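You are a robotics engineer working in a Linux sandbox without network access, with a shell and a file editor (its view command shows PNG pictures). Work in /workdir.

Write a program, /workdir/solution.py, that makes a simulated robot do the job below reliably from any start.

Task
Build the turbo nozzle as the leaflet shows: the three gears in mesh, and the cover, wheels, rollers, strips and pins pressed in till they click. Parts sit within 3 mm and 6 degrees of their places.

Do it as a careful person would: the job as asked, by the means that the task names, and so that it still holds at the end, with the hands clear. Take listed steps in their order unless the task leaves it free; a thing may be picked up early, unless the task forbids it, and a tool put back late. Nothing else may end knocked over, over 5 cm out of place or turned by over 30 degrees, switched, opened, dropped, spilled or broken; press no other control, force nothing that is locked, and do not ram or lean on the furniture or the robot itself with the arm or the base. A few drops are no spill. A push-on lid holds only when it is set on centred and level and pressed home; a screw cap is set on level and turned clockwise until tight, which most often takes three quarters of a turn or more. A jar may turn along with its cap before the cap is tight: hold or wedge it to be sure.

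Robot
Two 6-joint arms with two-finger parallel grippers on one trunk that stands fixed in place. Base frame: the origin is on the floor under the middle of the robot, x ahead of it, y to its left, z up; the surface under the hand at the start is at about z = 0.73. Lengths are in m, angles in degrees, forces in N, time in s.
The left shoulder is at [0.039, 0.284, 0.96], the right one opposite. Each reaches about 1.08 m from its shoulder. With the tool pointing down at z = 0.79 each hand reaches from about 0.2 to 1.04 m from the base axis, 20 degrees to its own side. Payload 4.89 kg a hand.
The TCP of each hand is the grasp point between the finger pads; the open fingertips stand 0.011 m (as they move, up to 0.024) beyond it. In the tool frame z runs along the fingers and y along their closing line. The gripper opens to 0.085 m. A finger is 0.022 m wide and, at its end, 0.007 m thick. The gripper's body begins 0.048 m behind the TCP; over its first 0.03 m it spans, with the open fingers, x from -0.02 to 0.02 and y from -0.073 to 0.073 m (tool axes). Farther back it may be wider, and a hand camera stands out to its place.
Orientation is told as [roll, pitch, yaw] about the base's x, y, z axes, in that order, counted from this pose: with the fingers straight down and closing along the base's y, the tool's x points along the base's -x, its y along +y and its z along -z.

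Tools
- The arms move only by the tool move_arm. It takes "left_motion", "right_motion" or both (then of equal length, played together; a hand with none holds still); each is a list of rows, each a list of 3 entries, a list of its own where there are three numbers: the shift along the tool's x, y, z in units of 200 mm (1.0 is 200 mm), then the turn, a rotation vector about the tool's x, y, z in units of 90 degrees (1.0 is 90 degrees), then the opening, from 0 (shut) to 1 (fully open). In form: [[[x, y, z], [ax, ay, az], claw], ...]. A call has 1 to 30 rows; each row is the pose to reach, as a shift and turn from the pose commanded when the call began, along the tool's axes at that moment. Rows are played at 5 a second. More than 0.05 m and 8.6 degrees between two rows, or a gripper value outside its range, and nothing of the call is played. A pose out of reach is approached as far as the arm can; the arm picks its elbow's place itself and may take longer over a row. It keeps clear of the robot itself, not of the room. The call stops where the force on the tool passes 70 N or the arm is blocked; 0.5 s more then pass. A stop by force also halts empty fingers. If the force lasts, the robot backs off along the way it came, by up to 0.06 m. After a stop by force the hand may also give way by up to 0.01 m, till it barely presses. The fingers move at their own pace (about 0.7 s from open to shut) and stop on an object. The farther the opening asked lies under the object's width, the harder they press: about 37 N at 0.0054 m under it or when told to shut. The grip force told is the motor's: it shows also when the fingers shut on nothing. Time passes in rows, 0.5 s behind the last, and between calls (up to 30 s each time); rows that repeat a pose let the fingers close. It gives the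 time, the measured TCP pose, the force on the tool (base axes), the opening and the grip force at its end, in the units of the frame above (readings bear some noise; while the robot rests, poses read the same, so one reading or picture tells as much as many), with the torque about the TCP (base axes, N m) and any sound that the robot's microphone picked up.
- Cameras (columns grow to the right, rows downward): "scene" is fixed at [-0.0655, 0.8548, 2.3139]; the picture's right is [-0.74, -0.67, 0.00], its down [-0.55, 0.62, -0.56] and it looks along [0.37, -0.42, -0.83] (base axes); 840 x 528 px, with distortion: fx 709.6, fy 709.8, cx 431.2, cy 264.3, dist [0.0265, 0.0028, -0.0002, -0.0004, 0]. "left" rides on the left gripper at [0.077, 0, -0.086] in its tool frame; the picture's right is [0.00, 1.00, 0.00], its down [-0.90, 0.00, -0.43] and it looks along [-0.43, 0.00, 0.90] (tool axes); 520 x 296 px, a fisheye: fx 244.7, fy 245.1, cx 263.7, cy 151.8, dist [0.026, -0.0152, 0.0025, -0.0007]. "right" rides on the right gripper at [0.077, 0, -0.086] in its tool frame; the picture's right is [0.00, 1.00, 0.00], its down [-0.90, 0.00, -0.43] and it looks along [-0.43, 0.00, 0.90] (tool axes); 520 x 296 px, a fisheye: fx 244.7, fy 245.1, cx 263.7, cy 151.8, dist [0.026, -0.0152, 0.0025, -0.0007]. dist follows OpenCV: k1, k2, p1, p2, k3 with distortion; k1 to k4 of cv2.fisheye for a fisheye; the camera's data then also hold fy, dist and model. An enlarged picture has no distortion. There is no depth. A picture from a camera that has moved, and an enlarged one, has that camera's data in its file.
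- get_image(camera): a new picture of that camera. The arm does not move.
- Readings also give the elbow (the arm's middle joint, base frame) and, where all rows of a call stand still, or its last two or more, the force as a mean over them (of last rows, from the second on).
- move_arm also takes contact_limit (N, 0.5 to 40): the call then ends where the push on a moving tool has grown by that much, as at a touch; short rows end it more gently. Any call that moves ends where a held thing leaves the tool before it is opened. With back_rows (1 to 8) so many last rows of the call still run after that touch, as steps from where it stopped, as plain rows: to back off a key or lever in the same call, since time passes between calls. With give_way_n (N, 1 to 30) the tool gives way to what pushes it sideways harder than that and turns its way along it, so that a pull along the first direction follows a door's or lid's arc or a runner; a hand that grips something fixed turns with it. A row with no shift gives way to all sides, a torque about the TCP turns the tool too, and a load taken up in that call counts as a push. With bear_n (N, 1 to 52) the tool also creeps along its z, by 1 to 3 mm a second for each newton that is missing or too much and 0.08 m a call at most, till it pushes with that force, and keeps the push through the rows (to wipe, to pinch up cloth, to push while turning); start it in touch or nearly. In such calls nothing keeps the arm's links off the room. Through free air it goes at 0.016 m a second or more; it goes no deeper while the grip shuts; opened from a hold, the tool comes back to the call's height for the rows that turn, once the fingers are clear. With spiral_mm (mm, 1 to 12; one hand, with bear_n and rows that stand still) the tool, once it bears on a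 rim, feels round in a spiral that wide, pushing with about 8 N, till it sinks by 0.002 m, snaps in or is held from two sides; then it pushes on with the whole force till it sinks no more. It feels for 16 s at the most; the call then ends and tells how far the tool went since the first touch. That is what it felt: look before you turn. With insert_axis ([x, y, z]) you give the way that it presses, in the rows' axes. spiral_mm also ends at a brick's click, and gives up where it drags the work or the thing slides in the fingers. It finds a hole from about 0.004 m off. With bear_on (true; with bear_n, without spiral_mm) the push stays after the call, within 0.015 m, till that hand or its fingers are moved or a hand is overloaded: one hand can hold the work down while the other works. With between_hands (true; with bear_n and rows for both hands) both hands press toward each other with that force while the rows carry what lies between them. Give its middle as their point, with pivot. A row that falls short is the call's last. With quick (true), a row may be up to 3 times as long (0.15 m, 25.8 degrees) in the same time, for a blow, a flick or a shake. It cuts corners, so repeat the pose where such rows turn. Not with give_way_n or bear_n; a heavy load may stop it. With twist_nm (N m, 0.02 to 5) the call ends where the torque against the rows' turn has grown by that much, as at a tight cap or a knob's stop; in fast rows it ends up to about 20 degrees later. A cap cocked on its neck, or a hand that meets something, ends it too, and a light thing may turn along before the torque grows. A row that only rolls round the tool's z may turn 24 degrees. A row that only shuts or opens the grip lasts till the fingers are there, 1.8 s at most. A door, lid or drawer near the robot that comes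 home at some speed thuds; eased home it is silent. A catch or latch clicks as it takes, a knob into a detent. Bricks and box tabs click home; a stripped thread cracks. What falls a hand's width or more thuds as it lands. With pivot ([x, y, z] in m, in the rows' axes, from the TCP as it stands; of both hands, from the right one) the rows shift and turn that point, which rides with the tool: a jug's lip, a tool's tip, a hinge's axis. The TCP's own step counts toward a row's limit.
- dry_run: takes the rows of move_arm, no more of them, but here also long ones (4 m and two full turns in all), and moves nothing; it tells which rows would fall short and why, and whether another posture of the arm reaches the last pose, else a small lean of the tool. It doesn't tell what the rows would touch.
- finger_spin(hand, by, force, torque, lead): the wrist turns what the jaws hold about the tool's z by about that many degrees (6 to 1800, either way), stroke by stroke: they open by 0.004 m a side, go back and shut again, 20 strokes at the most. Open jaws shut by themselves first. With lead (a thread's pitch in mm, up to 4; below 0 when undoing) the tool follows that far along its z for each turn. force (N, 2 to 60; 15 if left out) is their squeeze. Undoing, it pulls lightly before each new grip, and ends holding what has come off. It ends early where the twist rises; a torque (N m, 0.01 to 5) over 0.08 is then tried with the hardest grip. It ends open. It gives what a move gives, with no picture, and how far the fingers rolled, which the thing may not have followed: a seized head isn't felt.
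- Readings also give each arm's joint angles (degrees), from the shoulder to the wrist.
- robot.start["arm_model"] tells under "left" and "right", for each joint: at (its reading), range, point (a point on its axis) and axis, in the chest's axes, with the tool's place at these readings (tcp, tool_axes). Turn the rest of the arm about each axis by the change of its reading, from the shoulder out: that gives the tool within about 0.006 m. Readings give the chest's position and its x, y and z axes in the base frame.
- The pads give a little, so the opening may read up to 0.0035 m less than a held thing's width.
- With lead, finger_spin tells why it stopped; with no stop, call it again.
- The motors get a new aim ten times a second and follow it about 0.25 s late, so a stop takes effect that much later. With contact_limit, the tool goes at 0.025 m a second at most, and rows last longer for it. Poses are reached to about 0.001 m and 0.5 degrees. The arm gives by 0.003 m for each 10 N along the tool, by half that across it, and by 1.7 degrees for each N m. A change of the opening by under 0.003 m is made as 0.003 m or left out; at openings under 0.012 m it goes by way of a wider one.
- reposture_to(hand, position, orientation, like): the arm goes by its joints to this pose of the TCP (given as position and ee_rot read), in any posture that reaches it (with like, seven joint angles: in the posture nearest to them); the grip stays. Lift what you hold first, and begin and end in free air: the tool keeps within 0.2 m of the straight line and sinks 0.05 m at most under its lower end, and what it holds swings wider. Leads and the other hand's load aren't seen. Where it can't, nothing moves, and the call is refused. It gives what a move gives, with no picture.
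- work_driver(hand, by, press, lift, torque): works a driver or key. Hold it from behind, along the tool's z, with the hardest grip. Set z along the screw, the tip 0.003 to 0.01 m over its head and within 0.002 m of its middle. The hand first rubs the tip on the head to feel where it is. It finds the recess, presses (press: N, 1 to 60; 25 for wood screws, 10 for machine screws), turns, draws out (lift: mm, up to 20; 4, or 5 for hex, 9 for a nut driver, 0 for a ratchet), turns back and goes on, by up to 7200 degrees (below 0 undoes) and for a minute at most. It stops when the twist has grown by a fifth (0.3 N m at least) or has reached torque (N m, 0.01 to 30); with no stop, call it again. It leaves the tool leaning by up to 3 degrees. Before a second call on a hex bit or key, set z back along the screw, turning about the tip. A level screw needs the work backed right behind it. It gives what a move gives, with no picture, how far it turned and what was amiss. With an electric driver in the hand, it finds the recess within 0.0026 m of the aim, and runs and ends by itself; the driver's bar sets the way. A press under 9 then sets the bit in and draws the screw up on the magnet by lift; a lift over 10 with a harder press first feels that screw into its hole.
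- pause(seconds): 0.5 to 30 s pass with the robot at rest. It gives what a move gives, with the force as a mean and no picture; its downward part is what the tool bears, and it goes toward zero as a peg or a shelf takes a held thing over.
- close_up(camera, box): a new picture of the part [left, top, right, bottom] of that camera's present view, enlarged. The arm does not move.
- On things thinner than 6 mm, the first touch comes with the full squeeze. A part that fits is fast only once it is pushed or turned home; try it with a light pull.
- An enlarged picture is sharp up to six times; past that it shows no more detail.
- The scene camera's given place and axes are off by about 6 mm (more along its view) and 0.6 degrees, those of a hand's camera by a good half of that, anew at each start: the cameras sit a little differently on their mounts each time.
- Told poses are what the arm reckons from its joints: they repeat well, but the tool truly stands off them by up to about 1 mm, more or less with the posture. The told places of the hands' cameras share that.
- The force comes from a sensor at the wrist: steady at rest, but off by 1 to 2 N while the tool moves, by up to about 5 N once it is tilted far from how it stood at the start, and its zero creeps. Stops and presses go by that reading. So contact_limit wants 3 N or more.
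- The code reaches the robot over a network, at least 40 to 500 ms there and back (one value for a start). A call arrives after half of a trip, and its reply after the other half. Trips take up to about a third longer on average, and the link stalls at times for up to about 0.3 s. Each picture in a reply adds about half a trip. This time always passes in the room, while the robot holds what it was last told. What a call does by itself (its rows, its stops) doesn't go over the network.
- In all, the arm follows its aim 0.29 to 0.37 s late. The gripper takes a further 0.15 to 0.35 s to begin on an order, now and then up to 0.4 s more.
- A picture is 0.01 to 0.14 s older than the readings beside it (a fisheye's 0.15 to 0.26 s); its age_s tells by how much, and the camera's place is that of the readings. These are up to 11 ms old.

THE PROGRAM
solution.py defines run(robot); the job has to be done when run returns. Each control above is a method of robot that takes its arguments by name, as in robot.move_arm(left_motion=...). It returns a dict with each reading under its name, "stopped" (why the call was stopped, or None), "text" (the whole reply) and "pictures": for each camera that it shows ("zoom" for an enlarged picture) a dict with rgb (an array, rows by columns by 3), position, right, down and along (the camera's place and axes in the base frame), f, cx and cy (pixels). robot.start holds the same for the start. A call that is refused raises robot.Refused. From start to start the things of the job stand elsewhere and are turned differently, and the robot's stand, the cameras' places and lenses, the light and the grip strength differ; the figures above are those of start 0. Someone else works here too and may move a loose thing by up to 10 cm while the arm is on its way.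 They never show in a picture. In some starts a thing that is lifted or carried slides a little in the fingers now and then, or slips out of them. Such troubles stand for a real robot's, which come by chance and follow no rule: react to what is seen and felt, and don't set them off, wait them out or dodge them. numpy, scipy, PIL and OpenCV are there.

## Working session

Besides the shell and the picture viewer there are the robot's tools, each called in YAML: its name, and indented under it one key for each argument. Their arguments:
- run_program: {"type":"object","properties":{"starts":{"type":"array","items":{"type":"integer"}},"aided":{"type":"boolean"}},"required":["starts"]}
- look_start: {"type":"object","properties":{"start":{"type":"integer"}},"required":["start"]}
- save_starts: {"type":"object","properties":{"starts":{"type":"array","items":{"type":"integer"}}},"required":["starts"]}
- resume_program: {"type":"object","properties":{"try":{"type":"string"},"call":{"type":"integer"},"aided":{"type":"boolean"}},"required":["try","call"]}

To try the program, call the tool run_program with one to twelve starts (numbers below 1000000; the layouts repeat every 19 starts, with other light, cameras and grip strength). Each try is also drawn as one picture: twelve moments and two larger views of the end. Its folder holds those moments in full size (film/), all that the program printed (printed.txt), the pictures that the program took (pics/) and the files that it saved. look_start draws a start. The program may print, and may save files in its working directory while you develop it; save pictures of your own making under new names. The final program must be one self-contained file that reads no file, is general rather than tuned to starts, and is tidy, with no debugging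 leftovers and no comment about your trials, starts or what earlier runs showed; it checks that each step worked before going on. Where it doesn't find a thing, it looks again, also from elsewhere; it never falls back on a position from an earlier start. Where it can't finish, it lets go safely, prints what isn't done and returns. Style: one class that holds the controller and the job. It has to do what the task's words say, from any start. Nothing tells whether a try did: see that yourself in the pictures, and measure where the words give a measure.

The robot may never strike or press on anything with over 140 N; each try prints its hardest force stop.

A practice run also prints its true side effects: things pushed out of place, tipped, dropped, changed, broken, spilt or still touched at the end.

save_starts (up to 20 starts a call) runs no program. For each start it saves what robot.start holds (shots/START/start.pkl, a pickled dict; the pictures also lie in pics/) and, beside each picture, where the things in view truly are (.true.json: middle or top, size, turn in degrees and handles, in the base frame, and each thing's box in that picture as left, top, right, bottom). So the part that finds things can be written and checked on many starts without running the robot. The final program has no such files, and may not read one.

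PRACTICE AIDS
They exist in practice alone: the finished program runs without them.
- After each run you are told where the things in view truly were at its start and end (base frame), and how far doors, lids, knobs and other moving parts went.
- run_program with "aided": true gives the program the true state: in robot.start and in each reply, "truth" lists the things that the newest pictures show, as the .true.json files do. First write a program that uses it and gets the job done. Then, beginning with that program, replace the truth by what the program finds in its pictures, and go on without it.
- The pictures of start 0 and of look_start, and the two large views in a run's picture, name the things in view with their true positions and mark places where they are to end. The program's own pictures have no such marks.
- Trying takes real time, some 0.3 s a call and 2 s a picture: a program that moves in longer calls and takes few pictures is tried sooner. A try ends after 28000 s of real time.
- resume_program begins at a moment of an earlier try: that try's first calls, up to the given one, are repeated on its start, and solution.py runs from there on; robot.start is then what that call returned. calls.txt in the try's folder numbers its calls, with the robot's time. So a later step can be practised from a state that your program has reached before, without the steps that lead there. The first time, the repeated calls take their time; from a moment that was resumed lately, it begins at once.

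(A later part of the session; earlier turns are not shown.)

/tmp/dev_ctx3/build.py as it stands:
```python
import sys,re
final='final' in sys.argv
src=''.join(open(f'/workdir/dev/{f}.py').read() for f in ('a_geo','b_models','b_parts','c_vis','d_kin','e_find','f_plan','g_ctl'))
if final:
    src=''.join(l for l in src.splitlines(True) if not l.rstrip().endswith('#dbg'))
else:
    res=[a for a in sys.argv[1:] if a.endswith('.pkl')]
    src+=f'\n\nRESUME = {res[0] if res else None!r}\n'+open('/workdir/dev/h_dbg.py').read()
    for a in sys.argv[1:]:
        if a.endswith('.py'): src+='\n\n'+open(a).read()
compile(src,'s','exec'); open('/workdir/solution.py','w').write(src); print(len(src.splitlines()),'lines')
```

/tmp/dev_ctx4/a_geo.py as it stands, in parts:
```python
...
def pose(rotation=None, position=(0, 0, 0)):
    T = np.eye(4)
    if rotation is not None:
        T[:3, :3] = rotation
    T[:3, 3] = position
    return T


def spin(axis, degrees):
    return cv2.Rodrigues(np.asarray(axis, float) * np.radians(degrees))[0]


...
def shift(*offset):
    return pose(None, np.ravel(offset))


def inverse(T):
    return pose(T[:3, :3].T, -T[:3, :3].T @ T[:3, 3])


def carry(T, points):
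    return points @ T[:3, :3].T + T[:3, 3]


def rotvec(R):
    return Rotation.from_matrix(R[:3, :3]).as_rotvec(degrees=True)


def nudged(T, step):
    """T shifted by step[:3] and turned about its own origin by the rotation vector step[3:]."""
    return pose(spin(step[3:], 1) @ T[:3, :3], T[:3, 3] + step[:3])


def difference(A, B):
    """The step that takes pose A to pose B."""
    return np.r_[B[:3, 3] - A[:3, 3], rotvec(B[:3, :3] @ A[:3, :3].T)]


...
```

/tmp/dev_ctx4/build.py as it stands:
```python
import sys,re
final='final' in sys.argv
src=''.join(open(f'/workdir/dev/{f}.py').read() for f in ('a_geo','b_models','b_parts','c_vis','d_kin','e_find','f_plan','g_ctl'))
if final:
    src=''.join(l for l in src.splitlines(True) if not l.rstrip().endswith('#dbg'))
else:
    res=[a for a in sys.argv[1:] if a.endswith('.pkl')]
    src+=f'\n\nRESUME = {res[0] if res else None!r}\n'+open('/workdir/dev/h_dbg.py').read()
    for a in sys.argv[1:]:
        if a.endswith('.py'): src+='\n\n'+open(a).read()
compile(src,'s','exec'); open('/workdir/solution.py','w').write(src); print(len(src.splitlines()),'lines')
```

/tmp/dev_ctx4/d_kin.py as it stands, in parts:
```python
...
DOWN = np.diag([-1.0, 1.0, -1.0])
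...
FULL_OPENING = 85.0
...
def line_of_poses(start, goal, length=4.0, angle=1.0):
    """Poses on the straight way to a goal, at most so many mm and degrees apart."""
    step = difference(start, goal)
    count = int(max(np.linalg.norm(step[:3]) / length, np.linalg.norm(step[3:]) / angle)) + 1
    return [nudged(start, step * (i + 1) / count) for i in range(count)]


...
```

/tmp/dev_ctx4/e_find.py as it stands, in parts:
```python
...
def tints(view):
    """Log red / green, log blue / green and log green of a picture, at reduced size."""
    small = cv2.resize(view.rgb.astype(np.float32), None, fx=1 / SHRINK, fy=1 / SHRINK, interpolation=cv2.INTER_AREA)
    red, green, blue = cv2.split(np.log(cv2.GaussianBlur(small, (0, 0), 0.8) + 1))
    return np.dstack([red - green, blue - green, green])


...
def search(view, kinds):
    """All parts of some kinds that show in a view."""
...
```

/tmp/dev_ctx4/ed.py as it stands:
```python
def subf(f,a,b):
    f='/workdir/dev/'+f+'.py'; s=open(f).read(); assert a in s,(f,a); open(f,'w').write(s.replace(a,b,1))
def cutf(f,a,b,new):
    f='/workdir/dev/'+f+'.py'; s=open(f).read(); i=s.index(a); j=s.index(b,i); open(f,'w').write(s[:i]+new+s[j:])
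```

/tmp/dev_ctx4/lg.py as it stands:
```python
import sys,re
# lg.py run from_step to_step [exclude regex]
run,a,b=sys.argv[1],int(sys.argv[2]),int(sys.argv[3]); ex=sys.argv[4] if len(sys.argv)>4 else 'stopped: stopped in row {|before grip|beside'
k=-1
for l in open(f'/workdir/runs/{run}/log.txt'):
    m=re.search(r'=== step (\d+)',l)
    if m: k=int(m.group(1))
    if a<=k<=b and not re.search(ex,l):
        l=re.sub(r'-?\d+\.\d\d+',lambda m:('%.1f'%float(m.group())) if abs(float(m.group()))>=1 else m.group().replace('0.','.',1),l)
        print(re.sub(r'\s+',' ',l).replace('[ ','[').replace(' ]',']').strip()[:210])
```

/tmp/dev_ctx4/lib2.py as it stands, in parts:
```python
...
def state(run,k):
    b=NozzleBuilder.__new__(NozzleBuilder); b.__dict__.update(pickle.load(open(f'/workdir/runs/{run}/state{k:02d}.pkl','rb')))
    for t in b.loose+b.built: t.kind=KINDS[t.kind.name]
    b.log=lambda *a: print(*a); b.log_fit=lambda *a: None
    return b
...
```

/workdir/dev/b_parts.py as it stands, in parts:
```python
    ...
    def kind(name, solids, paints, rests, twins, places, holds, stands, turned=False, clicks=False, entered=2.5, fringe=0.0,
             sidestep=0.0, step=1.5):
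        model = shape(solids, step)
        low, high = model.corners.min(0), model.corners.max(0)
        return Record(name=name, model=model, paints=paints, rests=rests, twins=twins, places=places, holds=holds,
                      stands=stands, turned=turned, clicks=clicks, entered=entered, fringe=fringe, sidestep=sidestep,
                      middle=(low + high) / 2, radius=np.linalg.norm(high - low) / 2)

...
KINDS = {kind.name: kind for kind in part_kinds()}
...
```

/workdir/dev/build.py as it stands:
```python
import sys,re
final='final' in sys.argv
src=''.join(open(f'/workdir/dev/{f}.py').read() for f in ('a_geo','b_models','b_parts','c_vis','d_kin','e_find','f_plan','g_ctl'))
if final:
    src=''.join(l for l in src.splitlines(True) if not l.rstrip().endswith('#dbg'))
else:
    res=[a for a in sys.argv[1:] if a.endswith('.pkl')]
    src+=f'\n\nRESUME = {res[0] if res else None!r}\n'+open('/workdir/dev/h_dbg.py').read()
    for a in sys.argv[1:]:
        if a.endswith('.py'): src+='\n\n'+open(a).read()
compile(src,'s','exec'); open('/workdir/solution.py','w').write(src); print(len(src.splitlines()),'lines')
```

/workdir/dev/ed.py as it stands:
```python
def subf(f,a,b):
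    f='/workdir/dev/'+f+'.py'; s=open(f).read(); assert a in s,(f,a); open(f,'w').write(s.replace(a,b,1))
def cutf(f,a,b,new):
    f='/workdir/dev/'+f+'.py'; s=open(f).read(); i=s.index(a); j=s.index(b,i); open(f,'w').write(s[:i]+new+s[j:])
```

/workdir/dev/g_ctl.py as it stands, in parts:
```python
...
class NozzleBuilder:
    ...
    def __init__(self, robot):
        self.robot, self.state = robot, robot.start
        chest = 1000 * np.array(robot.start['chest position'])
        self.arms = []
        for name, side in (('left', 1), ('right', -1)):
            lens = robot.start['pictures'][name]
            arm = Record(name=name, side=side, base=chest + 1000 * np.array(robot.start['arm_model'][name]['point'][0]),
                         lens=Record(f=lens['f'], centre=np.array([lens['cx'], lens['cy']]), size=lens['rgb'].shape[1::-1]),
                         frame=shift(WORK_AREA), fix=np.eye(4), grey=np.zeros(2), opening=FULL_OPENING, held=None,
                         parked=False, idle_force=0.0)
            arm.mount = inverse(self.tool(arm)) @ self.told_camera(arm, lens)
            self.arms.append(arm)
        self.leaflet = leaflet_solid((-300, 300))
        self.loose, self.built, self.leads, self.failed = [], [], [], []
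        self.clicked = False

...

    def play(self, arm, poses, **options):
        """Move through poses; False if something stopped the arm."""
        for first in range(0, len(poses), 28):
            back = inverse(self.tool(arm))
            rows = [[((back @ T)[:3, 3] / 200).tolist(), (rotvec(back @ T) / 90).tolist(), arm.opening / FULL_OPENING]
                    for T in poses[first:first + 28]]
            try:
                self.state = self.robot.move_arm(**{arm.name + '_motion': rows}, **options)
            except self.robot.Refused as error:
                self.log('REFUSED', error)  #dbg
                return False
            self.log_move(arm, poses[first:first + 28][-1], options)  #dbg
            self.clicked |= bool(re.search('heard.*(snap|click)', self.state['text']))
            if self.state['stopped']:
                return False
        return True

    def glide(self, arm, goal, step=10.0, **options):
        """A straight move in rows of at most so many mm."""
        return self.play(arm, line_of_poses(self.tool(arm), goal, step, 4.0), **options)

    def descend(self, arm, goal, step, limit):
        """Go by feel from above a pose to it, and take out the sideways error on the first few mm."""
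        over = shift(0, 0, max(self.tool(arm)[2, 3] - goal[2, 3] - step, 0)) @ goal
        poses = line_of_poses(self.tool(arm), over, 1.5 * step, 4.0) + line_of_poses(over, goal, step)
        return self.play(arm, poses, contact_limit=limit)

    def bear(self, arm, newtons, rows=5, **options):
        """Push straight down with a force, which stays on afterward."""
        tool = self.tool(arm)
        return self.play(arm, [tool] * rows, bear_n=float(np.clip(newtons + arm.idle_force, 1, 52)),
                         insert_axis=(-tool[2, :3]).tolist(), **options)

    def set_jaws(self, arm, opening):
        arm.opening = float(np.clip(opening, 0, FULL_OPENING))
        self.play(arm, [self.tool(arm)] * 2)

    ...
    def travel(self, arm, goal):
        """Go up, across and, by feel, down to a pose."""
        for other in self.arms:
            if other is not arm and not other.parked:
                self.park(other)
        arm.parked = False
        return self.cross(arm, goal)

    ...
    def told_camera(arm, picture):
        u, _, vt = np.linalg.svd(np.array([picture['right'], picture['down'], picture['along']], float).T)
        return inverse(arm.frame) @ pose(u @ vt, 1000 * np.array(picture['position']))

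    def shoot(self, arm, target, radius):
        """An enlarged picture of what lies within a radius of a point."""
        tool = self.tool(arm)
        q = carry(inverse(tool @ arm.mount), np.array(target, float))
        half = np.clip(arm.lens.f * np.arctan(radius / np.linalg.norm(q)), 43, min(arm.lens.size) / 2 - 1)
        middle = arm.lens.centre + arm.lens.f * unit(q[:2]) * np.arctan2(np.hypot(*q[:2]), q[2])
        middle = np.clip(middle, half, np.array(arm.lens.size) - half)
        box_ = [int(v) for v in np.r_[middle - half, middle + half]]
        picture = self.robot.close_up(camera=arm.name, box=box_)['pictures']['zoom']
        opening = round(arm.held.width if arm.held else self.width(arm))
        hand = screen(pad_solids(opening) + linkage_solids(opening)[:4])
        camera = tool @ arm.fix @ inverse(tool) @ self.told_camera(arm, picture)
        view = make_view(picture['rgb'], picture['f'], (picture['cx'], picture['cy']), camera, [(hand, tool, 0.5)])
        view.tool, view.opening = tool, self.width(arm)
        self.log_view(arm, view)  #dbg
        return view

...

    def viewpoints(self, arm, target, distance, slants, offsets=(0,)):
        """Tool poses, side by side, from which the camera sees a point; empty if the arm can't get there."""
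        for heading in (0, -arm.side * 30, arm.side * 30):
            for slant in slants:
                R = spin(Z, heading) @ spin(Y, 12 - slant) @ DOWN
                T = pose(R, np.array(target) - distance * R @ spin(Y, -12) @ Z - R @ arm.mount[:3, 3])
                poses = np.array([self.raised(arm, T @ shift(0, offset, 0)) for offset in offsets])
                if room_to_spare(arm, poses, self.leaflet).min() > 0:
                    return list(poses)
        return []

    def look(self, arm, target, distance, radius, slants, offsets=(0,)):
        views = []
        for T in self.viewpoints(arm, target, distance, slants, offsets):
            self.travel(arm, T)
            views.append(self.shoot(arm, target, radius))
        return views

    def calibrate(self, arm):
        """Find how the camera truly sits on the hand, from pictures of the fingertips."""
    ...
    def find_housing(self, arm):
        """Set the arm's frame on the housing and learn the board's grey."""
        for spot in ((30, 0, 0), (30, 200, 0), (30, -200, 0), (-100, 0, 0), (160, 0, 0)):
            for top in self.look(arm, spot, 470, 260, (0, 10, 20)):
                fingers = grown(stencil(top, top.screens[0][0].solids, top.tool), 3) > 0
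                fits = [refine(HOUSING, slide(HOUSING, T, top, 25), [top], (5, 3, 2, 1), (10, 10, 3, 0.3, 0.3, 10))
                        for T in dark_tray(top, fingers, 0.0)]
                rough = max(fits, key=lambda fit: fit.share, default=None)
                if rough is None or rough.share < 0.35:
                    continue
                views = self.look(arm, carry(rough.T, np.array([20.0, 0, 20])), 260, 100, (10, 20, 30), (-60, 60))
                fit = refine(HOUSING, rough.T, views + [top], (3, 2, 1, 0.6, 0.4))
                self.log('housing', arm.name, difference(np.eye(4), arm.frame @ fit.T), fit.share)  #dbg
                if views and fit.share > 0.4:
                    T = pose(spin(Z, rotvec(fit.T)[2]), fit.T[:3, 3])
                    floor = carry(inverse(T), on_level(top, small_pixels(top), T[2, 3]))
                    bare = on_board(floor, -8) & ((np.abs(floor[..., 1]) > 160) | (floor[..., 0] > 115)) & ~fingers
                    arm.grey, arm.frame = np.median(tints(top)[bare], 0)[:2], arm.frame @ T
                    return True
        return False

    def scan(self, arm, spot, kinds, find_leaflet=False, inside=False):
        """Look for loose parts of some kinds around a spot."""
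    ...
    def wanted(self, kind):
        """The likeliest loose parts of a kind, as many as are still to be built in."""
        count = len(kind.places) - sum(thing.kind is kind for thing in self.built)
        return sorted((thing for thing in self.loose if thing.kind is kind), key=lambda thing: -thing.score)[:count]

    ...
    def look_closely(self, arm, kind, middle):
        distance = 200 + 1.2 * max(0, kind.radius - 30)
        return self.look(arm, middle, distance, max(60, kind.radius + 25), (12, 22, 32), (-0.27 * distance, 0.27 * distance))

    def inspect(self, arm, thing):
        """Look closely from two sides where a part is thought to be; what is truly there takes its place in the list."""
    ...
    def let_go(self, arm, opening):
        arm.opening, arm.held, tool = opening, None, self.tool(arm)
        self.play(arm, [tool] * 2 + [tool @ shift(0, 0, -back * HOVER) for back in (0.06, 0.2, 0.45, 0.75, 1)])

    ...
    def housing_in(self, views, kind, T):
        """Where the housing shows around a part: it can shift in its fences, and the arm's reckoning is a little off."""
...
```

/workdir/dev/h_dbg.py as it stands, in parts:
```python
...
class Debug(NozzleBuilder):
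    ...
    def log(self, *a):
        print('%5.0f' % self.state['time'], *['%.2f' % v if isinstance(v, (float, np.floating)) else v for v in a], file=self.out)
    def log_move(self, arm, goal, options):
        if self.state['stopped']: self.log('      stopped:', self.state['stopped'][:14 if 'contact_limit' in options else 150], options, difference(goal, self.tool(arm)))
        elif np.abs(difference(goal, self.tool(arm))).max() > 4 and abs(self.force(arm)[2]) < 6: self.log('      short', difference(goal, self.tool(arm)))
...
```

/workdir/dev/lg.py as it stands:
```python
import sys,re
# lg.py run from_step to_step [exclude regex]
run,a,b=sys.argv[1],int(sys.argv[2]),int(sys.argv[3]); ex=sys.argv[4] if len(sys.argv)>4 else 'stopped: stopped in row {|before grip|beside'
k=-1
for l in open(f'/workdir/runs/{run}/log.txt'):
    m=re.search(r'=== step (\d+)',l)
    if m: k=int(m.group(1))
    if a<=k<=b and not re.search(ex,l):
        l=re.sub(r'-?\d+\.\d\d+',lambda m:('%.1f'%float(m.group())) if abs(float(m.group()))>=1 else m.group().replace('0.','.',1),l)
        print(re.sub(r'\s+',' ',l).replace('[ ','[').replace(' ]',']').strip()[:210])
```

```bash
cd /workdir; python3 dev/lg.py 016_start39 3 3 'stopped|before|housing here|lifted' | cut -c1-130; python3 dev/lg.py 016_start39 9 9 'stopped|housing here|lifted|gripped|in hand|before' | head -14| cut -c1-150; echo; python3 dev/lg.py 016_start42 4 5 'stopped|before|lifted|gripped|eased|slip' | cut -c1-125 | head -64
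```

```text
189 === step 3 turbine call 98 real 468 cpu 31
195 inspect turbine -> turbine [99.5 214.7 20.8] [.05 0. 1.] .99 .65 .68 1.8 pic 40
195 plan left final c0.0 w31 0/ 0> 0/ 0 open 43 38 to [52.1 -0.3 25.] tip [0. 0. 10.] pic 40
205 gripped 31.2 30.7 44.4 [.41 -.63 .33] [.46 -.39 0.7 .05 0. -.09]
206 in hand [-.19 .24 .18 .25 -0. -.03] .75 126 pic 42
212 in hand [.21 -.02 -.38 .06 -0. .15] .79 126 pic 43
216 touch [-.45 -.74 22.8 -.31 .05 -.13] F [-0.7 0.7 1.7] at [91. -56.] w 30.7
217 leaned [-.05 -.84 22.5 -.41 .05 -.13] F [-1.3 1.7 7.5] at [6. -28.] w 30.7
219 eased [.05 -1.0 22.8 -.31 .05 -.13] F [-0.6 0.6 2.2] at [41. -50.] w 30.7
221 in hand [-.21 .06 -.05 -.11 0. -.05] .79 124 pic 44
224 touch [-.13 .91 23.1 0.3 -.25 .41] F [-0.3 0. 0.5] at w 30.7
226 leaned [.27 .61 22.7 0.4 -.25 .41] F [-1.5 0.3 7.6] at [6. 22.] w 30.7
228 eased [.27 .71 23.0 0.3 -.25 .41] F [-0.6 0.3 2.2] at [50. 8.] w 30.7
229 in hand [.35 -.12 .26 -.06 0. -.09] .80 128 pic 45
233 touch [-.73 .16 23.1 -.15 .34 0.] F [0.6 -0.2 1.7] at [-35. 28.] w 30.7
234 leaned [-.23 -.14 22.7 -.25 .34 0.] F [-0.2 0.7 7.4] at [-11. 1.] w 30.7
236 eased [-1.0 .56 24.0 -.05 .34 .01] F [0.7 -0.2 2.4] at [3. 44.] w 30.7
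238 in hand [-.06 -.14 -.36 .09 0. -.03] .78 125 pic 46
244 touch [-.43 .39 -0.8 -.13 .15 -.07] F [-3.5 -0.6 3.3] at [31. 42.] w 30.7
247 seated [0.6 .29 -.55 .01 -0. -.07] .87 183 off .88 pic 47
516 === step 9 bristle strip call 255 real 1285 cpu 60
524 inspect bristle strip -> bristle strip [10.9 -419.6 -.35] [-.97 -.17 -.18] 1.2 .71 .90 -.66 pic 85
524 plan right VIA c12.9 w70 -10/10> 8/ 0 open 82 77 to [-133. -370. -7.4] tip [1.1 0. .15] pic 85
550 touch [.01 .07 -.99 -.13 -.01 -.12] [1.9 0.2 0.6]
558 inspect bristle strip -> bristle strip [-133.8 -370.7 -7.9] [-1. .01 .06] 1.1 .63 .88 -1.3 pic 90
558 plan right VIA c12.0 w70 3/ 0> 0/ 0 open 82 77 to [-133. -260. -7.4] tip [0.9 0. 0.] pic 90
582 touch [1.0 .07 .71 .33 .02 -.27] [0.9 0.2 0.9]
589 inspect bristle strip -> bristle strip [-132.0 -259.9 -8.0] [-1. .01 .05] 1.1 .62 .87 -1.4 pic 95
589 plan right VIA c12.0 w70 3/ 0> 0/ 0 open 82 77 to [-133. -370. -7.4] tip [0.9 0. 0.] pic 95
613 touch [.32 -.42 -.66 .01 .09 -.07] [0.7 0.4 0.5]
621 inspect bristle strip -> bristle strip [-133.4 -370.7 -8.2] [-1. 0. .05] 1.1 .66 .89 -1.5 pic 100
621 plan right VIA c12.0 w70 3/ 0> 0/ 0 open 82 77 to [-133. -260. -7.4] tip [0.9 0. 0.] pic 100
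645 touch [.67 0.3 .48 -0.2 -.21 .44] [0.7 0.1 0.1]
652 inspect bristle strip -> bristle strip [-131.9 -260.0 -8.0] [-1. .01 .05] 1.1 .62 .89 -1.4 pic 105

267 === step 4 brush roll call 117 real 604 cpu 41
274 inspect brush roll -> brush roll [224.1 290.6 12.9] [-.06 -.14 .99] .96 .66 .59 1.8 pic 46
274 plan left final c2.9 w30 0/ 0>-11/ 7 open 42 37 to [0. 0. 25.] tip [0. 3.4 3.0] pic 46
289 in hand [-.09 -0. 0.2 .01 -.16 .09] .56 165 pic 48
298 in hand [0.2 .67 .17 -.01 .29 -.09] .52 180 pic 49
298 housing here [-1.9 1.6 .55 .03 -.01 -.12] .51 1084
303 touch [-.33 -.17 14.1 .58 -.08 -0.1] F [0.3 0.7 -0.7] at w 29.3
305 short [0.4 -0.8 -4.9 0.5 -.29 -.04]
305 leaned [.07 -.97 9.2 1.1 -.37 -.15] F [-0.1 0.2 4.1] at [15. 108.] w 29.3
310 in hand [0.5 .15 .25 -.02 -1.4 -.13] .52 168 pic 50
310 housing here [-2.1 1.5 .51 .04 -0. -.09] .50 1088
316 touch [.24 .52 11.9 .51 -.01 .18] F [0.5 -0.5 1.5] at w 29.3
318 leaned [.44 -.08 9.3 .81 -.01 .08] F [-0.2 -1.2 5.4] at [4. 100.] w 29.3
322 in hand [.22 -0.3 .08 -.01 -.79 -.09] .50 175 pic 51
322 housing here [-2. 1.6 .39 .04 -.01 -.09] .51 1079
328 touch [.12 -.13 10.3 .58 -.09 -.11] F [0.4 0.2 1.1] at w 29.3
330 short [0.5 0. -4.5 -1.3 -.11 -.01]
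330 leaned [.62 -.13 5.8 -.72 -0.2 -.12] F [0.1 -0.2 5.3] at [-20. -56.] w 29.3
334 in hand [-.43 -.11 -0.5 -0. -3.1 .08] .55 173 pic 52
334 housing here [-1.7 1.4 .44 .02 -.01 -.14] .50 1104
340 touch [.07 .24 14.1 .47 -0.1 .37] F [-0.7 -0.7 1.] at w 29.3
342 leaned [-.23 -.66 10.7 .97 -0.2 .06] F [-1.2 -0.6 4.8] at [3. 112.] w 29.3
347 in hand [-.23 0.2 -.22 -0. -1.9 .02] .54 182 pic 53
347 housing here [-1.8 1.7 .41 .02 0. -.08] .51 1146
352 touch [.74 -.42 14.1 .41 0.2 -.06] F [0.2 0.2 1.3] at w 29.3
354 leaned [.34 -.02 11.2 .41 -0.1 -.17] F [1.4 -0.1 5.4] at [-6. 81.] w 29.3
358 in hand [-.35 -.16 -.32 -0. -2.1 .13] .56 175 pic 54
358 housing here [-2.0 1.7 .32 .03 0. -0.1] .51 1192
364 touch [.73 .05 14.3 .59 -0.2 .11] F [0.2 -0.8 0.9] at w 29.3
378 felt [4.3 -5.2 5.8 -.61 .01 -0.7] F [-0.9 -1.3 7.8] at [-10. 19.] w 29.3
382 in hand [.14 .48 -.06 -.01 -2.4 .19] .53 170 pic 55
382 housing here [.73 1.6 .28 .04 -0. .03] .51 1275
387 touch [.14 -1. 16.7 -0.1 -.07 -.09] F [-1.2 1.3 0.1] at w 29.3
390 felt [.04 0. 8.5 -2.4 -.16 .02] F [-0.8 1.6 4.4] at [27. -59.] w 29.3
396 LAY ASIDE [190. 470. 5.6]
405 in hand [.27 -1.1 .47 .02 1.5 -0.5] .46 167 pic 56
409 touch [-.45 .29 -0. -.03 .26 .37] [1. 0.6 1.1]
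419 inspect brush roll -> brush roll [190.8 469.6 3.2] [.08 -.02 1.] .98 .67 .63 .47 pic 58
419 plan left final c2.9 w30 9/ 0> 11/ 7 open 42 37 to [0. 0. 25.] tip [0. -3.4 3.0] pic 58
433 in hand [-.09 -.25 .26 -.02 -.11 .15] .57 146 pic 60
442 in hand [-1.4 1.1 -.26 -.02 -.24 .12] .61 173 pic 61
442 housing here [.67 1.4 -.01 .05 -.01 .04] .49 1339
450 touch [-.38 .07 -.83 .21 -.18 .01] F [-0.4 0.3 4.6] at [6. 23.] w 29.5
455 housing here [.92 1.6 .06 .04 .01 -.01] .54 1391
455 seated [-.59 .29 -.81 -.02 0. .03] .69 169 off 1.1 pic 62
455 === step 5 cover call 190 real 1193 cpu 57
465 inspect cover -> cover [5.2 271.7 14.4] [.02 -.01 1.] 1.2 .76 .92 -2.3 pic 64
465 plan left final c0.3 w52 -2/ 1> 0/ 0 open 64 59 to [54.6 0. 32.9] tip [0. 0. 10.9] pic 64
480 in hand [-.49 0.3 -.65 .29 .78 -.19] .80 148 pic 66
489 in hand [.03 -1.4 -0.3 -1.1 .31 -1.1] .55 154 pic 67
489 housing here [-.44 -.27 0.1 -0. .02 -.05] .62 619
496 touch [.39 -.16 6.2 -.24 -0.2 -0.] F [0.9 0.4 1.2] at w 52.0
499 push 24 [-.11 -.36 5.7 -.26 -0.9 .01] F [-5.5 3.6 19.6] at [17. -2.] w 52.0
501 push 32 [-.21 -.26 5.6 -.35 -0.5 0.] F [-7.5 5.1 30.8] at [5. -2.] w 52.0
503 push 40 [-.11 -.56 2.7 -.35 -0.4 0.1] F [-8.2 5.3 36.5] at [3. -3.] w 52.0
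508 in hand [-.01 -.67 -3.7 -.02 1.2 1.1] .70 164 pic 68
508 housing here [-.39 -.95 .05 .02 .02 .02] .61 595
508 NOT CLEAR with this hold
511 LAY ASIDE [0. 270. 16.6]
517 LOST cover [3.9 243.8 111.7] 15.2
523 scan [3.9 243.8] [('cover', [13.0, 219.0, 14.0], np.float64(1.3))] pic 69
530 inspect cover -> cover [13.4 219.6 14.8] [-0. -.01 1.] 1.1 .68 .89 -.96 pic 71
530 plan left final c0.2 w52 -0/ 0> 0/ 0 open 64 59 to [54.6 0. 32.9] tip [0. 0. 10.9] pic 71
544 in hand [-.18 -.36 -0.4 -.42 .32 .01] .73 146 pic 73
```

```bash
cd /workdir; python3 - <<'EOF'
import pickle,glob,numpy as np,os
np.set_printoptions(precision=2,suppress=True,linewidth=200)
for run in ('016_start42','016_start40'):
    out=[]
    for f in sorted(glob.glob(f'runs/{run}/v/*.pkl'))[24:75]:
        d=pickle.load(open(f,'rb')); p=(np.linalg.inv(d['tool'])@d['camera'])[:3,3]
        tag=[os.path.basename(g)[4:7] for g in glob.glob(f[:-4]+'_*.jpg')]
        out.append((f[-7:-4],tag[0] if tag else '',p))
    m=np.median([o[2] for o in out],0); print(m)
    print(' | '.join('%s%s %s'%(a,b,(p-m).round(1)) for a,b,p in out if np.abs(p-m).max()>0.3))
EOF
cat runs/016_start42/calls.txt | sed -n 190,200p | cut -c1-150
```

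```text
[ 74.44  -2.14 -82.6 ]
029pre [-0.1 -1.2  0.5] | 030 [-0.6 -1.1 -0.1] | 034 [ 0.1 -0.  -0.3] | 035pre [ 0.3  0.4 -0.5] | 036 [ 0.3  0.2 -0.5] | 037ali [-1.3 -1.5  0.1] | 038sea [-1.  -1.6  0.2] | 045ins [0.2 0.  0.4] | 046 [0.2 0.2 1. ] | 049ali [-1.4  1.4 -0.3] | 050ali [-1.6  1.6 -0.2] | 051ali [-1.6  1.2 -0.1] | 052ali [-1.1  1.  -0.1] | 053ali [-1.4  1.2 -0.1] | 054ali [-1.6  1.1 -0.3] | 055ali [-1.3  1.3  0. ] | 056set [ 0.2 -0.4 -0.4] | 058 [-0.  -0.4 -0.3] | 061ali [-1.1  1.4 -0.3] | 062sea [-1.4  0.9 -0.1] | 063ins [ 0.2 -0.4  0. ] | 065pre [-0.6  0.9  0.2] | 066 [-0.4  0.9 -0.1] | 067ali [-0.8 -1.5 -0.2] | 068ali [-1.2 -1.5  0. ] | 069 [ 0.1 -0.1  0.3] | 071 [-0.1 -0.2  0.3] | 073 [ 0.1  0.1 -0.3] | 074ali [-0.9 -1.6  0.3] | 075ali [-1.1 -1.5 -0.1]
[ 76.12   0.13 -88.07]
025ali [-1.8  0.2 -0.2] | 026sea [-1.9 -0.1 -0.2] | 027ins [-1.7 -0.   0.4] | 028 [-1.6  0.1  0. ] | 029pre [-1.8 -0.   0. ] | 030 [-1.9 -0.3 -0.1] | 031ali [-1.6 -0.1 -0.1] | 032sea [-1.5  0.1 -0.2] | 033ins [-1.7 -0.  -0.3] | 034 [-1.5 -0.  -0.1] | 035pre [-2.1 -1.2  0.1] | 036 [-1.8 -1.1 -0.1] | 037ali [-1.6 -0.1  0. ] | 038sea [-1.5 -0.1 -0.1] | 039ins [-1.7  0.1 -0.4] | 040 [-1.5 -0.1 -0.2] | 041pre [ 0.1 -0.6 -0. ] | 042 [ 0.2 -0.4 -0.4] | 043ali [-1.5  0.1 -0. ] | 044sea [-1.4  0.3 -0.1] | 045ins [-1.3 -0.1 -0.1] | 046 [-1.6 -0.2 -0.4] | 047pre [-0.6 -0.1 -0.4] | 050sea [ 0.  -0.  -0.8] | 051ins [-1.6 -0.1 -0.1] | 052 [-1.6 -0.  -0. ] | 053pre [ 0.1 -0.6 -0.2] | 054 [-0.1 -0.7 -0.2] | 056sea [ 0.2 -0.3  0. ] | 057ins [2.8 0.7 1. ] | 058 [3.1 0.2 0.6] | 059pre [2.1 1.1 0.8] | 060 [2.2 1.3 0.5] | 061ali [2.4 1.1 0.6] | 062sea [2.6 1.6 0.9] | 063ins [3.  0.4 0.6] | 064 [3.1 0.4 1. ] | 065pre [2.7 1.2 0.4] | 066 [2.6 1.4 0.5] | 067ali [2.  0.2 0.7] | 068sea [2.  0.  0.9] | 069ins [3.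  0.7 1. ] | 070 [2.9 0.5 0.6] | 071pre [2.9 0.2 0.9] | 072 [2.8 0.3 0.8] | 073set [2.8 0.5 1. ] | 074ins [2.7 0.6 0.7] | 075 [2.8 0.4 0.7]
190 455.5 s close_up
191 461.7 s move_arm
192 462.1 s close_up
193 464.8 s move_arm
194 465.2 s close_up
195 470.2 s move_arm
196 471.7 s move_arm
197 472.1 s close_up
198 475.6 s move_arm
199 478.3 s move_arm
200 480.2 s move_arm
```

```bash
cd /workdir; cat > dev/x3.py <<'EOF'
def xrun(self):
    rng=np.random.default_rng(1)
    arm=self.arms[0]
    for yaw,lean,spot in ((0,0,(0,0,150)),(90,0,(0,0,150)),(-90,0,(0,0,150)),(0,0,(100,300,150)),(90,0,(100,300,150)),(0,30,(0,200,250)),(0,-30,(0,200,250)),(60,-30,(0,0,150))):
        self.travel(arm,pose(spin(Z,yaw)@spin(Y,lean)@DOWN,spot))
        tool=self.tool(arm)
        r=self.robot.close_up(camera='left',box=[220,120,320,220]); pic=r['pictures']['zoom']
        c=inverse(tool)@self.told_camera(arm,pic)
        g=self.robot.get_image(camera='left'); c2=inverse(tool)@self.told_camera(arm,g['pictures']['left'])
        print(yaw,lean,c[:3,3],rotvec(c),'|',c2[:3,3],rotvec(c2),[k for k in r if 'left' in k][:2], 1000*(np.array(g.get('left_position',[0,0,0]))-self.state['left_position']))
    base=pose(spin(Z,20)@spin(Y,10)@DOWN,(30,-30,140))
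    self.travel(arm,shift(0,0,32)@base)
    for k in range(10):
        goal=shift(*rng.uniform(-2,2,2),0)@base
        self.glide(arm,shift(0,0,32)@base,4.0); e0=difference(shift(0,0,32)@base,self.tool(arm))
        self.descend(arm,shift(0,0,20)@goal,2.0,5); e1=difference(shift(0,0,20)@goal,self.tool(arm))
        self.descend(arm,shift(0,0,12)@goal,2.0,5); e2=difference(shift(0,0,12)@goal,self.tool(arm))
        self.descend(arm,shift(0,0,4)@goal,2.0,5); e3=difference(shift(0,0,4)@goal,self.tool(arm))
        print(*[e[:3].round(1) for e in (e0,e1,e2,e3)],e3[3:].round(1))
    print(self.state['text'])
Debug.run=xrun
EOF
python3 dev/build.py dev/x3.py
```

```text
1873 lines
```

run_program:
  starts: [42]

```text
start 42: the program ran to its end; ended at 136 s after 66 calls; force stops 0; side effects: none; picture: runs/017_start42/film.png
truly, at the start (base frame, m): white bearing block middle [0.562, 0.176, 0.759], turned -151.0 degrees; white bearing block middle [0.583, 0.407, 0.747], turned -25.0 degrees; brush roll middle [0.766, 0.28, 0.757], turned -179.0 degrees; idler gear middle [0.407, 0.027, 0.739], turned 17.0 degrees; yellow turbine middle [0.64, 0.197, 0.764], turned -90.0 degrees; nozzle sole middle [0.72, -0.245, 0.755], turned -90.0 degrees; large rear wheel middle [0.614, -0.188, 0.753], turned -5.0 degrees; small blue roller middle [0.729, 0.089, 0.751], turned -10.0 degrees; bristle strip middle [0.521, -0.219, 0.748], turned -78.0 degrees; red lock pin middle [0.61, -0.274, 0.751], turned 144.0 degrees; large rear wheel middle [0.59, -0.399, 0.753], turned -5.0 degrees; small blue roller middle [0.663, -0.301, 0.751], turned -175.0 degrees; bristle strip middle [0.396, -0.348, 0.736], turned -7.0 degrees; red lock pin middle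 [0.46, -0.217, 0.743], turned -162.0 degrees; clear turbine cover middle [0.547, 0.262, 0.758], turned 47.0 degrees; nozzle housing middle [0.589, -0.01, 0.763], turned -90.0 degrees
truly, at the end (base frame, m): white bearing block middle [0.562, 0.176, 0.759], turned -151.0 degrees; white bearing block middle [0.583, 0.407, 0.747], turned -25.0 degrees; brush roll middle [0.766, 0.28, 0.757], turned -179.0 degrees; idler gear middle [0.407, 0.027, 0.739], turned 17.0 degrees; yellow turbine middle [0.64, 0.197, 0.764], turned -90.0 degrees; nozzle sole middle [0.72, -0.245, 0.755], turned -90.0 degrees; large rear wheel middle [0.614, -0.188, 0.753], turned -5.0 degrees; small blue roller middle [0.729, 0.089, 0.751], turned -10.0 degrees; bristle strip middle [0.521, -0.219, 0.748], turned -78.0 degrees; red lock pin middle [0.61, -0.274, 0.751], turned 144.0 degrees; large rear wheel middle [0.59, -0.399, 0.753], turned -5.0 degrees; small blue roller middle [0.663, -0.301, 0.751], turned -175.0 degrees; bristle strip middle [0.396, -0.348, 0.736], turned -7.0 degrees; red lock pin middle [0.46, -0.217, 0.743], turned -162.0 degrees; clear turbine cover middle [0.547, 0.262, 0.758], turned 47.0 degrees; beige job board middle [0.615, -0.01, 0.748], turned -90.0 degrees
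-620.1   -0.4 -891.9]
90 0 [ 76.26   1.68 -85.73] [-19.94 -20.03  88.42] | [ 76.36   1.68 -85.73] [-19.94 -20.03  88.42] [] [-620.    -0.3 -891.9]
-90 0 [ 77.11  -1.35 -85.9 ] [-20.01 -19.97  88.33] | [ 77.11  -1.35 -85.9 ] [-20.01 -19.97  88.33] [] [-620.1    0.3 -892. ]
0 0 [ 78.05   0.01 -85.81] [-20.04 -19.91  88.46] | [ 78.05  -0.09 -85.81] [-20.04 -19.92  88.47] [] [-720.1 -300.  -892.3]
90 0 [ 76.91   1.38 -85.6 ] [-20.04 -20.04  88.4 ] | [ 76.91   1.48 -85.6 ] [-20.04 -20.04  88.4 ] [] [-720.2 -299.9 -892.1]
0 30 [ 77.5    0.48 -85.06] [-20.   -19.92  88.3 ] | [ 77.5    0.48 -85.06] [-20.   -19.92  88.3 ] [] [-621.1 -199.  -991.7]
0 -30 [ 77.87   0.02 -86.53] [-19.96 -19.96  88.41] | [ 77.87   0.12 -86.53] [-19.96 -19.95  88.41] [] [-619.6 -200.2 -991.5]
60 -30 [ 77.22   1.14 -85.93] [-20.05 -19.98  88.4 ] | [ 77.22   1.14 -85.93] [-20.05 -19.99  88.4 ] [] [-619.6    0.1 -893.3]
[-0.4  0.  -0.1] [-0.3 -0.4  0.5] [ 0.3  0.1 -0.1] [0.2 0.3 0.5] [ 0.2 -0.2  0.1]
[ 0.1 -0.4 -0.3] [-0.5 -0.3 -0.3] [0.1 0.2 0.5] [ 0.   0.1 -0.5] [ 0.3  0.1 -0.3]
[-0.7  0.   0.4] [ 0.5 -0.1 -0.1] [ 0.2  0.4 -0.2] [-0.1 -0.4  0.1] [ 0.3  0.1 -0.2]
[-0.4  0.1  0.1] [0.3 0.5 0. ] [-0.  -0.4 -0.3] [-0.1 -0.4  0.3] [-0.  -0.2  0.3]
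[0.9 0.1 0. ] [-0.7  0.9  0.3] [ 0.2 -1.  -0.4] [-0.1  0.5  0.2] [-0.2 -0.1  0. ]
[-0.3  0.1 -0.3] [0.5 0.2 0.2] [0.4 0.1 0.3] [-0.4 -0.3 -0.2] [ 0.3 -0.1 -0. ]
[ 0.7  0.1 -0.5] [-0.4 -0.3  0.3] [-0.4  0.  -0.4] [0.2 0.5 0.3] [ 0.3 -0.1 -0. ]
[-0.1 -0.2  0.3] [-0.  -0.1  0.1] [ 0.3 -0.2 -0.3] [-0.3  0.2  0.1] [-0.2  0.2  0. ]
[ 0.1 -0.5 -0.3] [0.3 0.1 0.1] [-0.2  0.9 -0.1] [-0.3 -0.6  0.1] [-0.2  0.2  0. ]
[-0.1 -0.1 -0.4] [0.5 0.5 0.2] [-0.2 -0.5  0. ] [ 0.7  0.5 -0.3] [ 0.2 -0.2 -0. ]
time: 136.2
left_position: [0.6495, -0.0305, 0.8857]
left_ee_rot: [0.1, 9.8, 20.0]
left_contact_force: [-0.2, 0.3, 0.2]
left_wrist_torque: [-0.07, -0.04, 0.04]
left_gripper_width: 0.0853
left_grasp_force: 0.1
left_joint angles: [24.7, 42.4, 0.0, 68.1, 103.5, 83.2, 44.3]
left_elbow: [0.3179, 0.294, 1.2741]
right_position: [0.4301, -0.4798, 1.0797]
right_ee_rot: [0.0, 0.0, 0.0]
right_contact_force: [1.3, 0.5, 0.1]
right_wrist_torque: [-0.07, 0.18, 0.0]
right_gripper_width: 0.0853
right_grasp_force: 0.1
right_joint angles: [-30.1, -19.2, 0.0, 115.0, 95.8, 90.0, -30.1]
right_elbow: [-0.057, -0.344, 1.3611]
left joints allow a turn about the tool's z of: [220.0, -130.0]
chest position: [-0.0001, 0.0, 0.9602]
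chest axes: [[1.0, 0.0, 0.0], [0.0, 1.0, 0.0], [0.0, 0.0, 1.0]]
```

```bash
cd /workdir; cat > dev/x3.py <<'EOF'
def xrun(self):
    rng=np.random.default_rng(1)
    arm=self.arms[0]
    base=pose(spin(Z,20)@spin(Y,10)@DOWN,(30,-30,140))
    self.travel(arm,shift(0,0,32)@base)
    C=self.tool(arm)
    def go(poses,**o):
        nonlocal C
        back=inverse(C)
        rows=[[((back @ T)[:3, 3] / 200).tolist(), (rotvec(back @ T) / 90).tolist(), 1.0] for T in poses]
        self.state=self.robot.move_arm(left_motion=rows,**o); C=poses[-1]
        M=self.tool(arm)
        pic=self.robot.close_up(camera='left',box=[220,120,320,220])['pictures']['zoom']
        K=self.told_camera(arm,pic)[:3,3]-carry(C,arm.mount[:3,3])
        print(difference(C,M).round(1),'cam',K.round(1),list(self.state.get('pictures',{})))
    for k in range(5):
        goal=shift(*rng.uniform(-2,2,2),0)@base
        go(line_of_poses(C,shift(0,0,32)@base,4.0)); go([C]*2)
        go(line_of_poses(C,shift(0,0,16)@goal,2.0),contact_limit=5)
        go(line_of_poses(C,shift(0,0,4)@goal,2.0),contact_limit=5)
    for k in range(6): go([shift(0,0.3,0)@C]*2)
Debug.run=xrun
EOF
python3 dev/build.py dev/x3.py
```

```text
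1874 lines
```

run_program:
  starts: [42]

```text
start 42: the program ran to its end; ended at 76 s after 54 calls; force stops 0; side effects: none; picture: runs/018_start42/film.png
truly, at the start (base frame, m): white bearing block middle [0.562, 0.176, 0.759], turned -151.0 degrees; white bearing block middle [0.583, 0.407, 0.747], turned -25.0 degrees; brush roll middle [0.766, 0.28, 0.757], turned -179.0 degrees; idler gear middle [0.407, 0.027, 0.739], turned 17.0 degrees; yellow turbine middle [0.64, 0.197, 0.764], turned -90.0 degrees; nozzle sole middle [0.72, -0.245, 0.755], turned -90.0 degrees; large rear wheel middle [0.614, -0.188, 0.753], turned -5.0 degrees; small blue roller middle [0.729, 0.089, 0.751], turned -10.0 degrees; bristle strip middle [0.521, -0.219, 0.748], turned -78.0 degrees; red lock pin middle [0.61, -0.274, 0.751], turned 144.0 degrees; large rear wheel middle [0.59, -0.399, 0.753], turned -5.0 degrees; small blue roller middle [0.663, -0.301, 0.751], turned -175.0 degrees; bristle strip middle [0.396, -0.348, 0.736], turned -7.0 degrees; red lock pin middle [0.46, -0.217, 0.743], turned -162.0 degrees; clear turbine cover middle [0.547, 0.262, 0.758], turned 47.0 degrees; nozzle housing middle [0.589, -0.01, 0.763], turned -90.0 degrees
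truly, at the end (base frame, m): white bearing block middle [0.562, 0.176, 0.759], turned -151.0 degrees; white bearing block middle [0.583, 0.407, 0.747], turned -25.0 degrees; brush roll middle [0.766, 0.28, 0.757], turned -179.0 degrees; idler gear middle [0.407, 0.027, 0.739], turned 17.0 degrees; yellow turbine middle [0.64, 0.197, 0.764], turned -90.0 degrees; nozzle sole middle [0.72, -0.245, 0.755], turned -90.0 degrees; large rear wheel middle [0.614, -0.188, 0.753], turned -5.0 degrees; small blue roller middle [0.729, 0.089, 0.751], turned -10.0 degrees; bristle strip middle [0.521, -0.219, 0.748], turned -78.0 degrees; red lock pin middle [0.61, -0.274, 0.751], turned 144.0 degrees; large rear wheel middle [0.59, -0.399, 0.753], turned -5.0 degrees; small blue roller middle [0.663, -0.301, 0.751], turned -175.0 degrees; bristle strip middle [0.396, -0.348, 0.736], turned -7.0 degrees; red lock pin middle [0.46, -0.217, 0.743], turned -162.0 degrees; clear turbine cover middle [0.547, 0.262, 0.758], turned 47.0 degrees; beige job board middle [0.615, -0.01, 0.748], turned -90.0 degrees
[ 0.1  0.2  0.  -0.1 -0.  -0.1] cam [-0.3  1.  -0.4] []
[ 0.1  0.2  0.  -0.1 -0.  -0.1] cam [-0.2  1.  -0.4] []
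[-0.  -0.4  0.4 -0.1 -0.  -0.1] cam [-0.1  0.3  0.3] []
[-0.3 -0.3  0.7 -0.1 -0.  -0.1] cam [-0.4  0.4  0.6] []
[ 0.1 -0.1  0.2 -0.1 -0.  -0.1] cam [0.1 0.6 0.1] []
[ 0.2  0.   0.2 -0.1 -0.  -0.1] cam [0.1 0.6 0. ] []
[-0.3  0.1  0.8 -0.1 -0.  -0.1] cam [-0.3  0.7  0.7] []
[-0.1  0.1  0.9 -0.1 -0.  -0.1] cam [-0.3  0.8  0.5] []
[ 0.4  0.   0.  -0.1 -0.  -0.1] cam [ 0.2  0.8 -0.2] []
[ 0.4  0.1 -0.1 -0.1 -0.  -0.1] cam [ 0.2  0.8 -0.3] []
[-0.1  0.6  0.8 -0.1 -0.  -0.1] cam [-0.2  1.3  0.7] []
[-0.   0.1  0.4 -0.1 -0.  -0.1] cam [0.3 0.8 0.3] []
[-0.5 -0.1  0.6 -0.1 -0.  -0.1] cam [-0.6  0.6  0.5] []
[-0.5 -0.1  0.5 -0.1 -0.  -0.1] cam [-0.6  0.6  0.4] []
[ 0.1  0.1  0.8 -0.1 -0.  -0.1] cam [-0.   0.6  0.5] []
[-0.2  0.2  0.6 -0.1 -0.  -0.1] cam [-0.2  0.9  0.2] []
[ 0.2  0.   0.4 -0.2 -0.1 -0.1] cam [0.1 0.8 0. ] []
[ 0.1  0.   0.2 -0.1 -0.  -0.1] cam [0.1 0.8 0. ] []
[-0.6 -0.1  0.5 -0.1 -0.  -0.1] cam [-0.7  0.6  0.1] []
[-0.8 -0.1  0.4 -0.1 -0.  -0.1] cam [-0.9  0.8  0.4] []
[-0.2  0.3  0.5 -0.1 -0.  -0.1] cam [-0.4  0.9  0.5] []
[-0.3 -0.1  0.6 -0.1 -0.  -0.1] cam [-0.4  0.6  0.6] []
[-0.3 -0.4  0.6 -0.1 -0.  -0.1] cam [-0.4  0.3  0.5] []
[ 0.4 -0.1  0.4 -0.1 -0.  -0.1] cam [0.4 0.7 0.3] []
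[-0.2  0.3  0.7 -0.1 -0.  -0.1] cam [-0.3  0.8  0.2] []
[-0.2 -0.1  0.6 -0.1 -0.  -0.1] cam [-0.3  0.5  0.2] []
```

```bash
cd /workdir; python3 - <<'EOF'
exec(open('/workdir/dev/ed.py').read())
subf('g_ctl',"parked=False, idle_force=0.0)","parked=False, idle_force=0.0, calm=1)")
subf('g_ctl',"            arm.mount = inverse(self.tool(arm)) @ self.told_camera(arm, lens)\n","            arm.mount, arm.ordered = inverse(self.tool(arm)) @ self.told_camera(arm, lens), self.tool(arm)\n")
cutf('g_ctl',"    def play(self","    def glide(",'''    def play(self, arm, poses, **options):
        """Move through poses; False if something stopped the arm."""
        for first in range(0, len(poses), 28):
            back, part = inverse(arm.ordered), poses[first:first + 28]
            rows = [[((back @ T)[:3, 3] / 200).tolist(), (rotvec(back @ T) / 90).tolist(), arm.opening / FULL_OPENING]
                    for T in part]
            try:
                self.state = self.robot.move_arm(**{arm.name + '_motion': rows}, **options)
            except self.robot.Refused as error:
                self.log('REFUSED', error)  #dbg
                return False
            self.log_move(arm, part[-1], options)  #dbg
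            self.clicked |= bool(re.search('heard.*(snap|click)', self.state['text']))
            self.track(arm, part[-1], bool(self.state['stopped']) or 'bear_n' in options)
            if self.state['stopped']:
                return False
        return True

    def track(self, arm, goal, touched):
        """Rows count from the pose last commanded. That is unknown after a touch; later the readings, which scatter
        round it, are averaged."""
        miss = difference(goal, self.tool(arm))
        arm.calm = 0 if touched else 1 if np.abs(miss).max() > 1.5 else min(arm.calm + 1, 4)
        arm.ordered = nudged(goal, miss / max(arm.calm, 1))

''')
subf('g_ctl','''        tool = self.tool(arm)
        return self.play(arm, [tool] * rows, bear_n=float(np.clip(newtons + arm.idle_force, 1, 52)),
                         insert_axis=(-tool[2, :3]).tolist(), **options)''','''        return self.play(arm, [arm.ordered] * rows, bear_n=float(np.clip(newtons + arm.idle_force, 1, 52)),
                         insert_axis=(-arm.ordered[2, :3]).tolist(), **options)''')
subf('g_ctl',"        self.play(arm, [self.tool(arm)] * 2)","        self.play(arm, [arm.ordered] * 2)")
subf('g_ctl',"arm.opening, arm.held, tool = opening, None, self.tool(arm)","arm.opening, arm.held, tool = opening, None, arm.ordered")
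subf('g_ctl',"""        camera = tool @ arm.fix @ inverse(tool) @ self.told_camera(arm, picture)
""","""        axes = (tool @ arm.fix @ inverse(tool) @ self.told_camera(arm, picture))[:3, :3]
        camera = pose(axes, (tool @ arm.mount)[:3, 3])
""")
subf('g_ctl',"arm.grey, arm.frame = np.median(tints(top)[bare], 0)[:2], arm.frame @ T\n","arm.grey = np.median(tints(top)[bare], 0)[:2]\n                    arm.frame, arm.ordered = arm.frame @ T, inverse(T) @ arm.ordered\n")
subf('g_ctl',"def viewpoints(self, arm, target, distance, slants, offsets=(0,)):","def viewpoints(self, arm, target, distance, slants, offsets=(0,), headings=(0, -30, 30)):")
subf('g_ctl',"""        for heading in (0, -arm.side * 30, arm.side * 30):
            for slant in slants:
                R = spin(Z, heading)""","""        for heading in headings:
            for slant in slants:
                R = spin(Z, arm.side * heading)""")
subf('g_ctl',"""    def look(self, arm, target, distance, radius, slants, offsets=(0,)):
        views = []
        for T in self.viewpoints(arm, target, distance, slants, offsets):""","""    def look(self, arm, target, distance, radius, slants, **options):
        views = []
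        for T in self.viewpoints(arm, target, distance, slants, **options):""")
subf('g_ctl',"(10, 20, 30), (-60, 60))","(10, 20, 30), offsets=(-60, 60))")
subf('g_ctl',"""        return self.look(arm, middle, distance, max(60, kind.radius + 25), (12, 22, 32), (-0.27 * distance, 0.27 * distance))""",
"""        return self.look(arm, middle, distance, max(60, kind.radius + 25), (12, 22, 32),
                         offsets=(-0.27 * distance, 0.27 * distance))""")
EOF
cat > dev/x3.py <<'EOF'
def xrun(self):
    arm=self.arms[1]; self.calibrate(arm); self.find_housing(arm); kind=KINDS['sole']
    self.scan(arm,(200,-130),KINDS.values(),find_leaflet=True)
    self.scan(arm,(190,-265),[kind])
    thing=self.inspect(arm,self.wanted(kind)[0]); pickle.dump(thing.T,open('sole.pkl','wb'))
    for slant in (30,42,55): self.log('oblique',slant,len(self.look(arm,carry(thing.T,kind.middle),220,80,(slant,))),self.n)
    for yaw in (0,90,-90):
        self.travel(arm,pose(spin(Z,yaw)@DOWN,(30,-30,70))); v=self.shoot(arm,(30,-30,20),60); self.housing_in([v],KINDS['roller'],shift(30,-30,200))
Debug.run=xrun
EOF
python3 dev/build.py dev/x3.py; python3 - <<'EOF'
import json,glob
out=[]
for s in range(19):
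    for f in glob.glob(f'/workdir/shots/{s}/pics/*scene*.true.json'):
        d=json.load(open(f)); d=d if isinstance(d,list) else d.get('things',d)
        out+=[(s,t['yaw'],t['tilt']) for t in d if 'sole' in t['name']]
print(out)
EOF
```

```text
1871 lines
[(0, -90.0, 0), (1, -90.0, 0), (2, -90.0, 0), (3, -85.0, 0), (4, -90.0, 0), (5, -90.0, 0), (6, -90.0, 0), (7, -90.0, 0), (8, -90.0, 0), (9, -90.0, 0), (10, -90.0, 0), (11, -90.0, 0), (12, -90.0, 0), (13, -90.0, 0), (14, -90.0, 0), (15, -90.0, 0), (16, -90.0, 0), (17, -90.0, 0), (18, -90.0, 0)]
```

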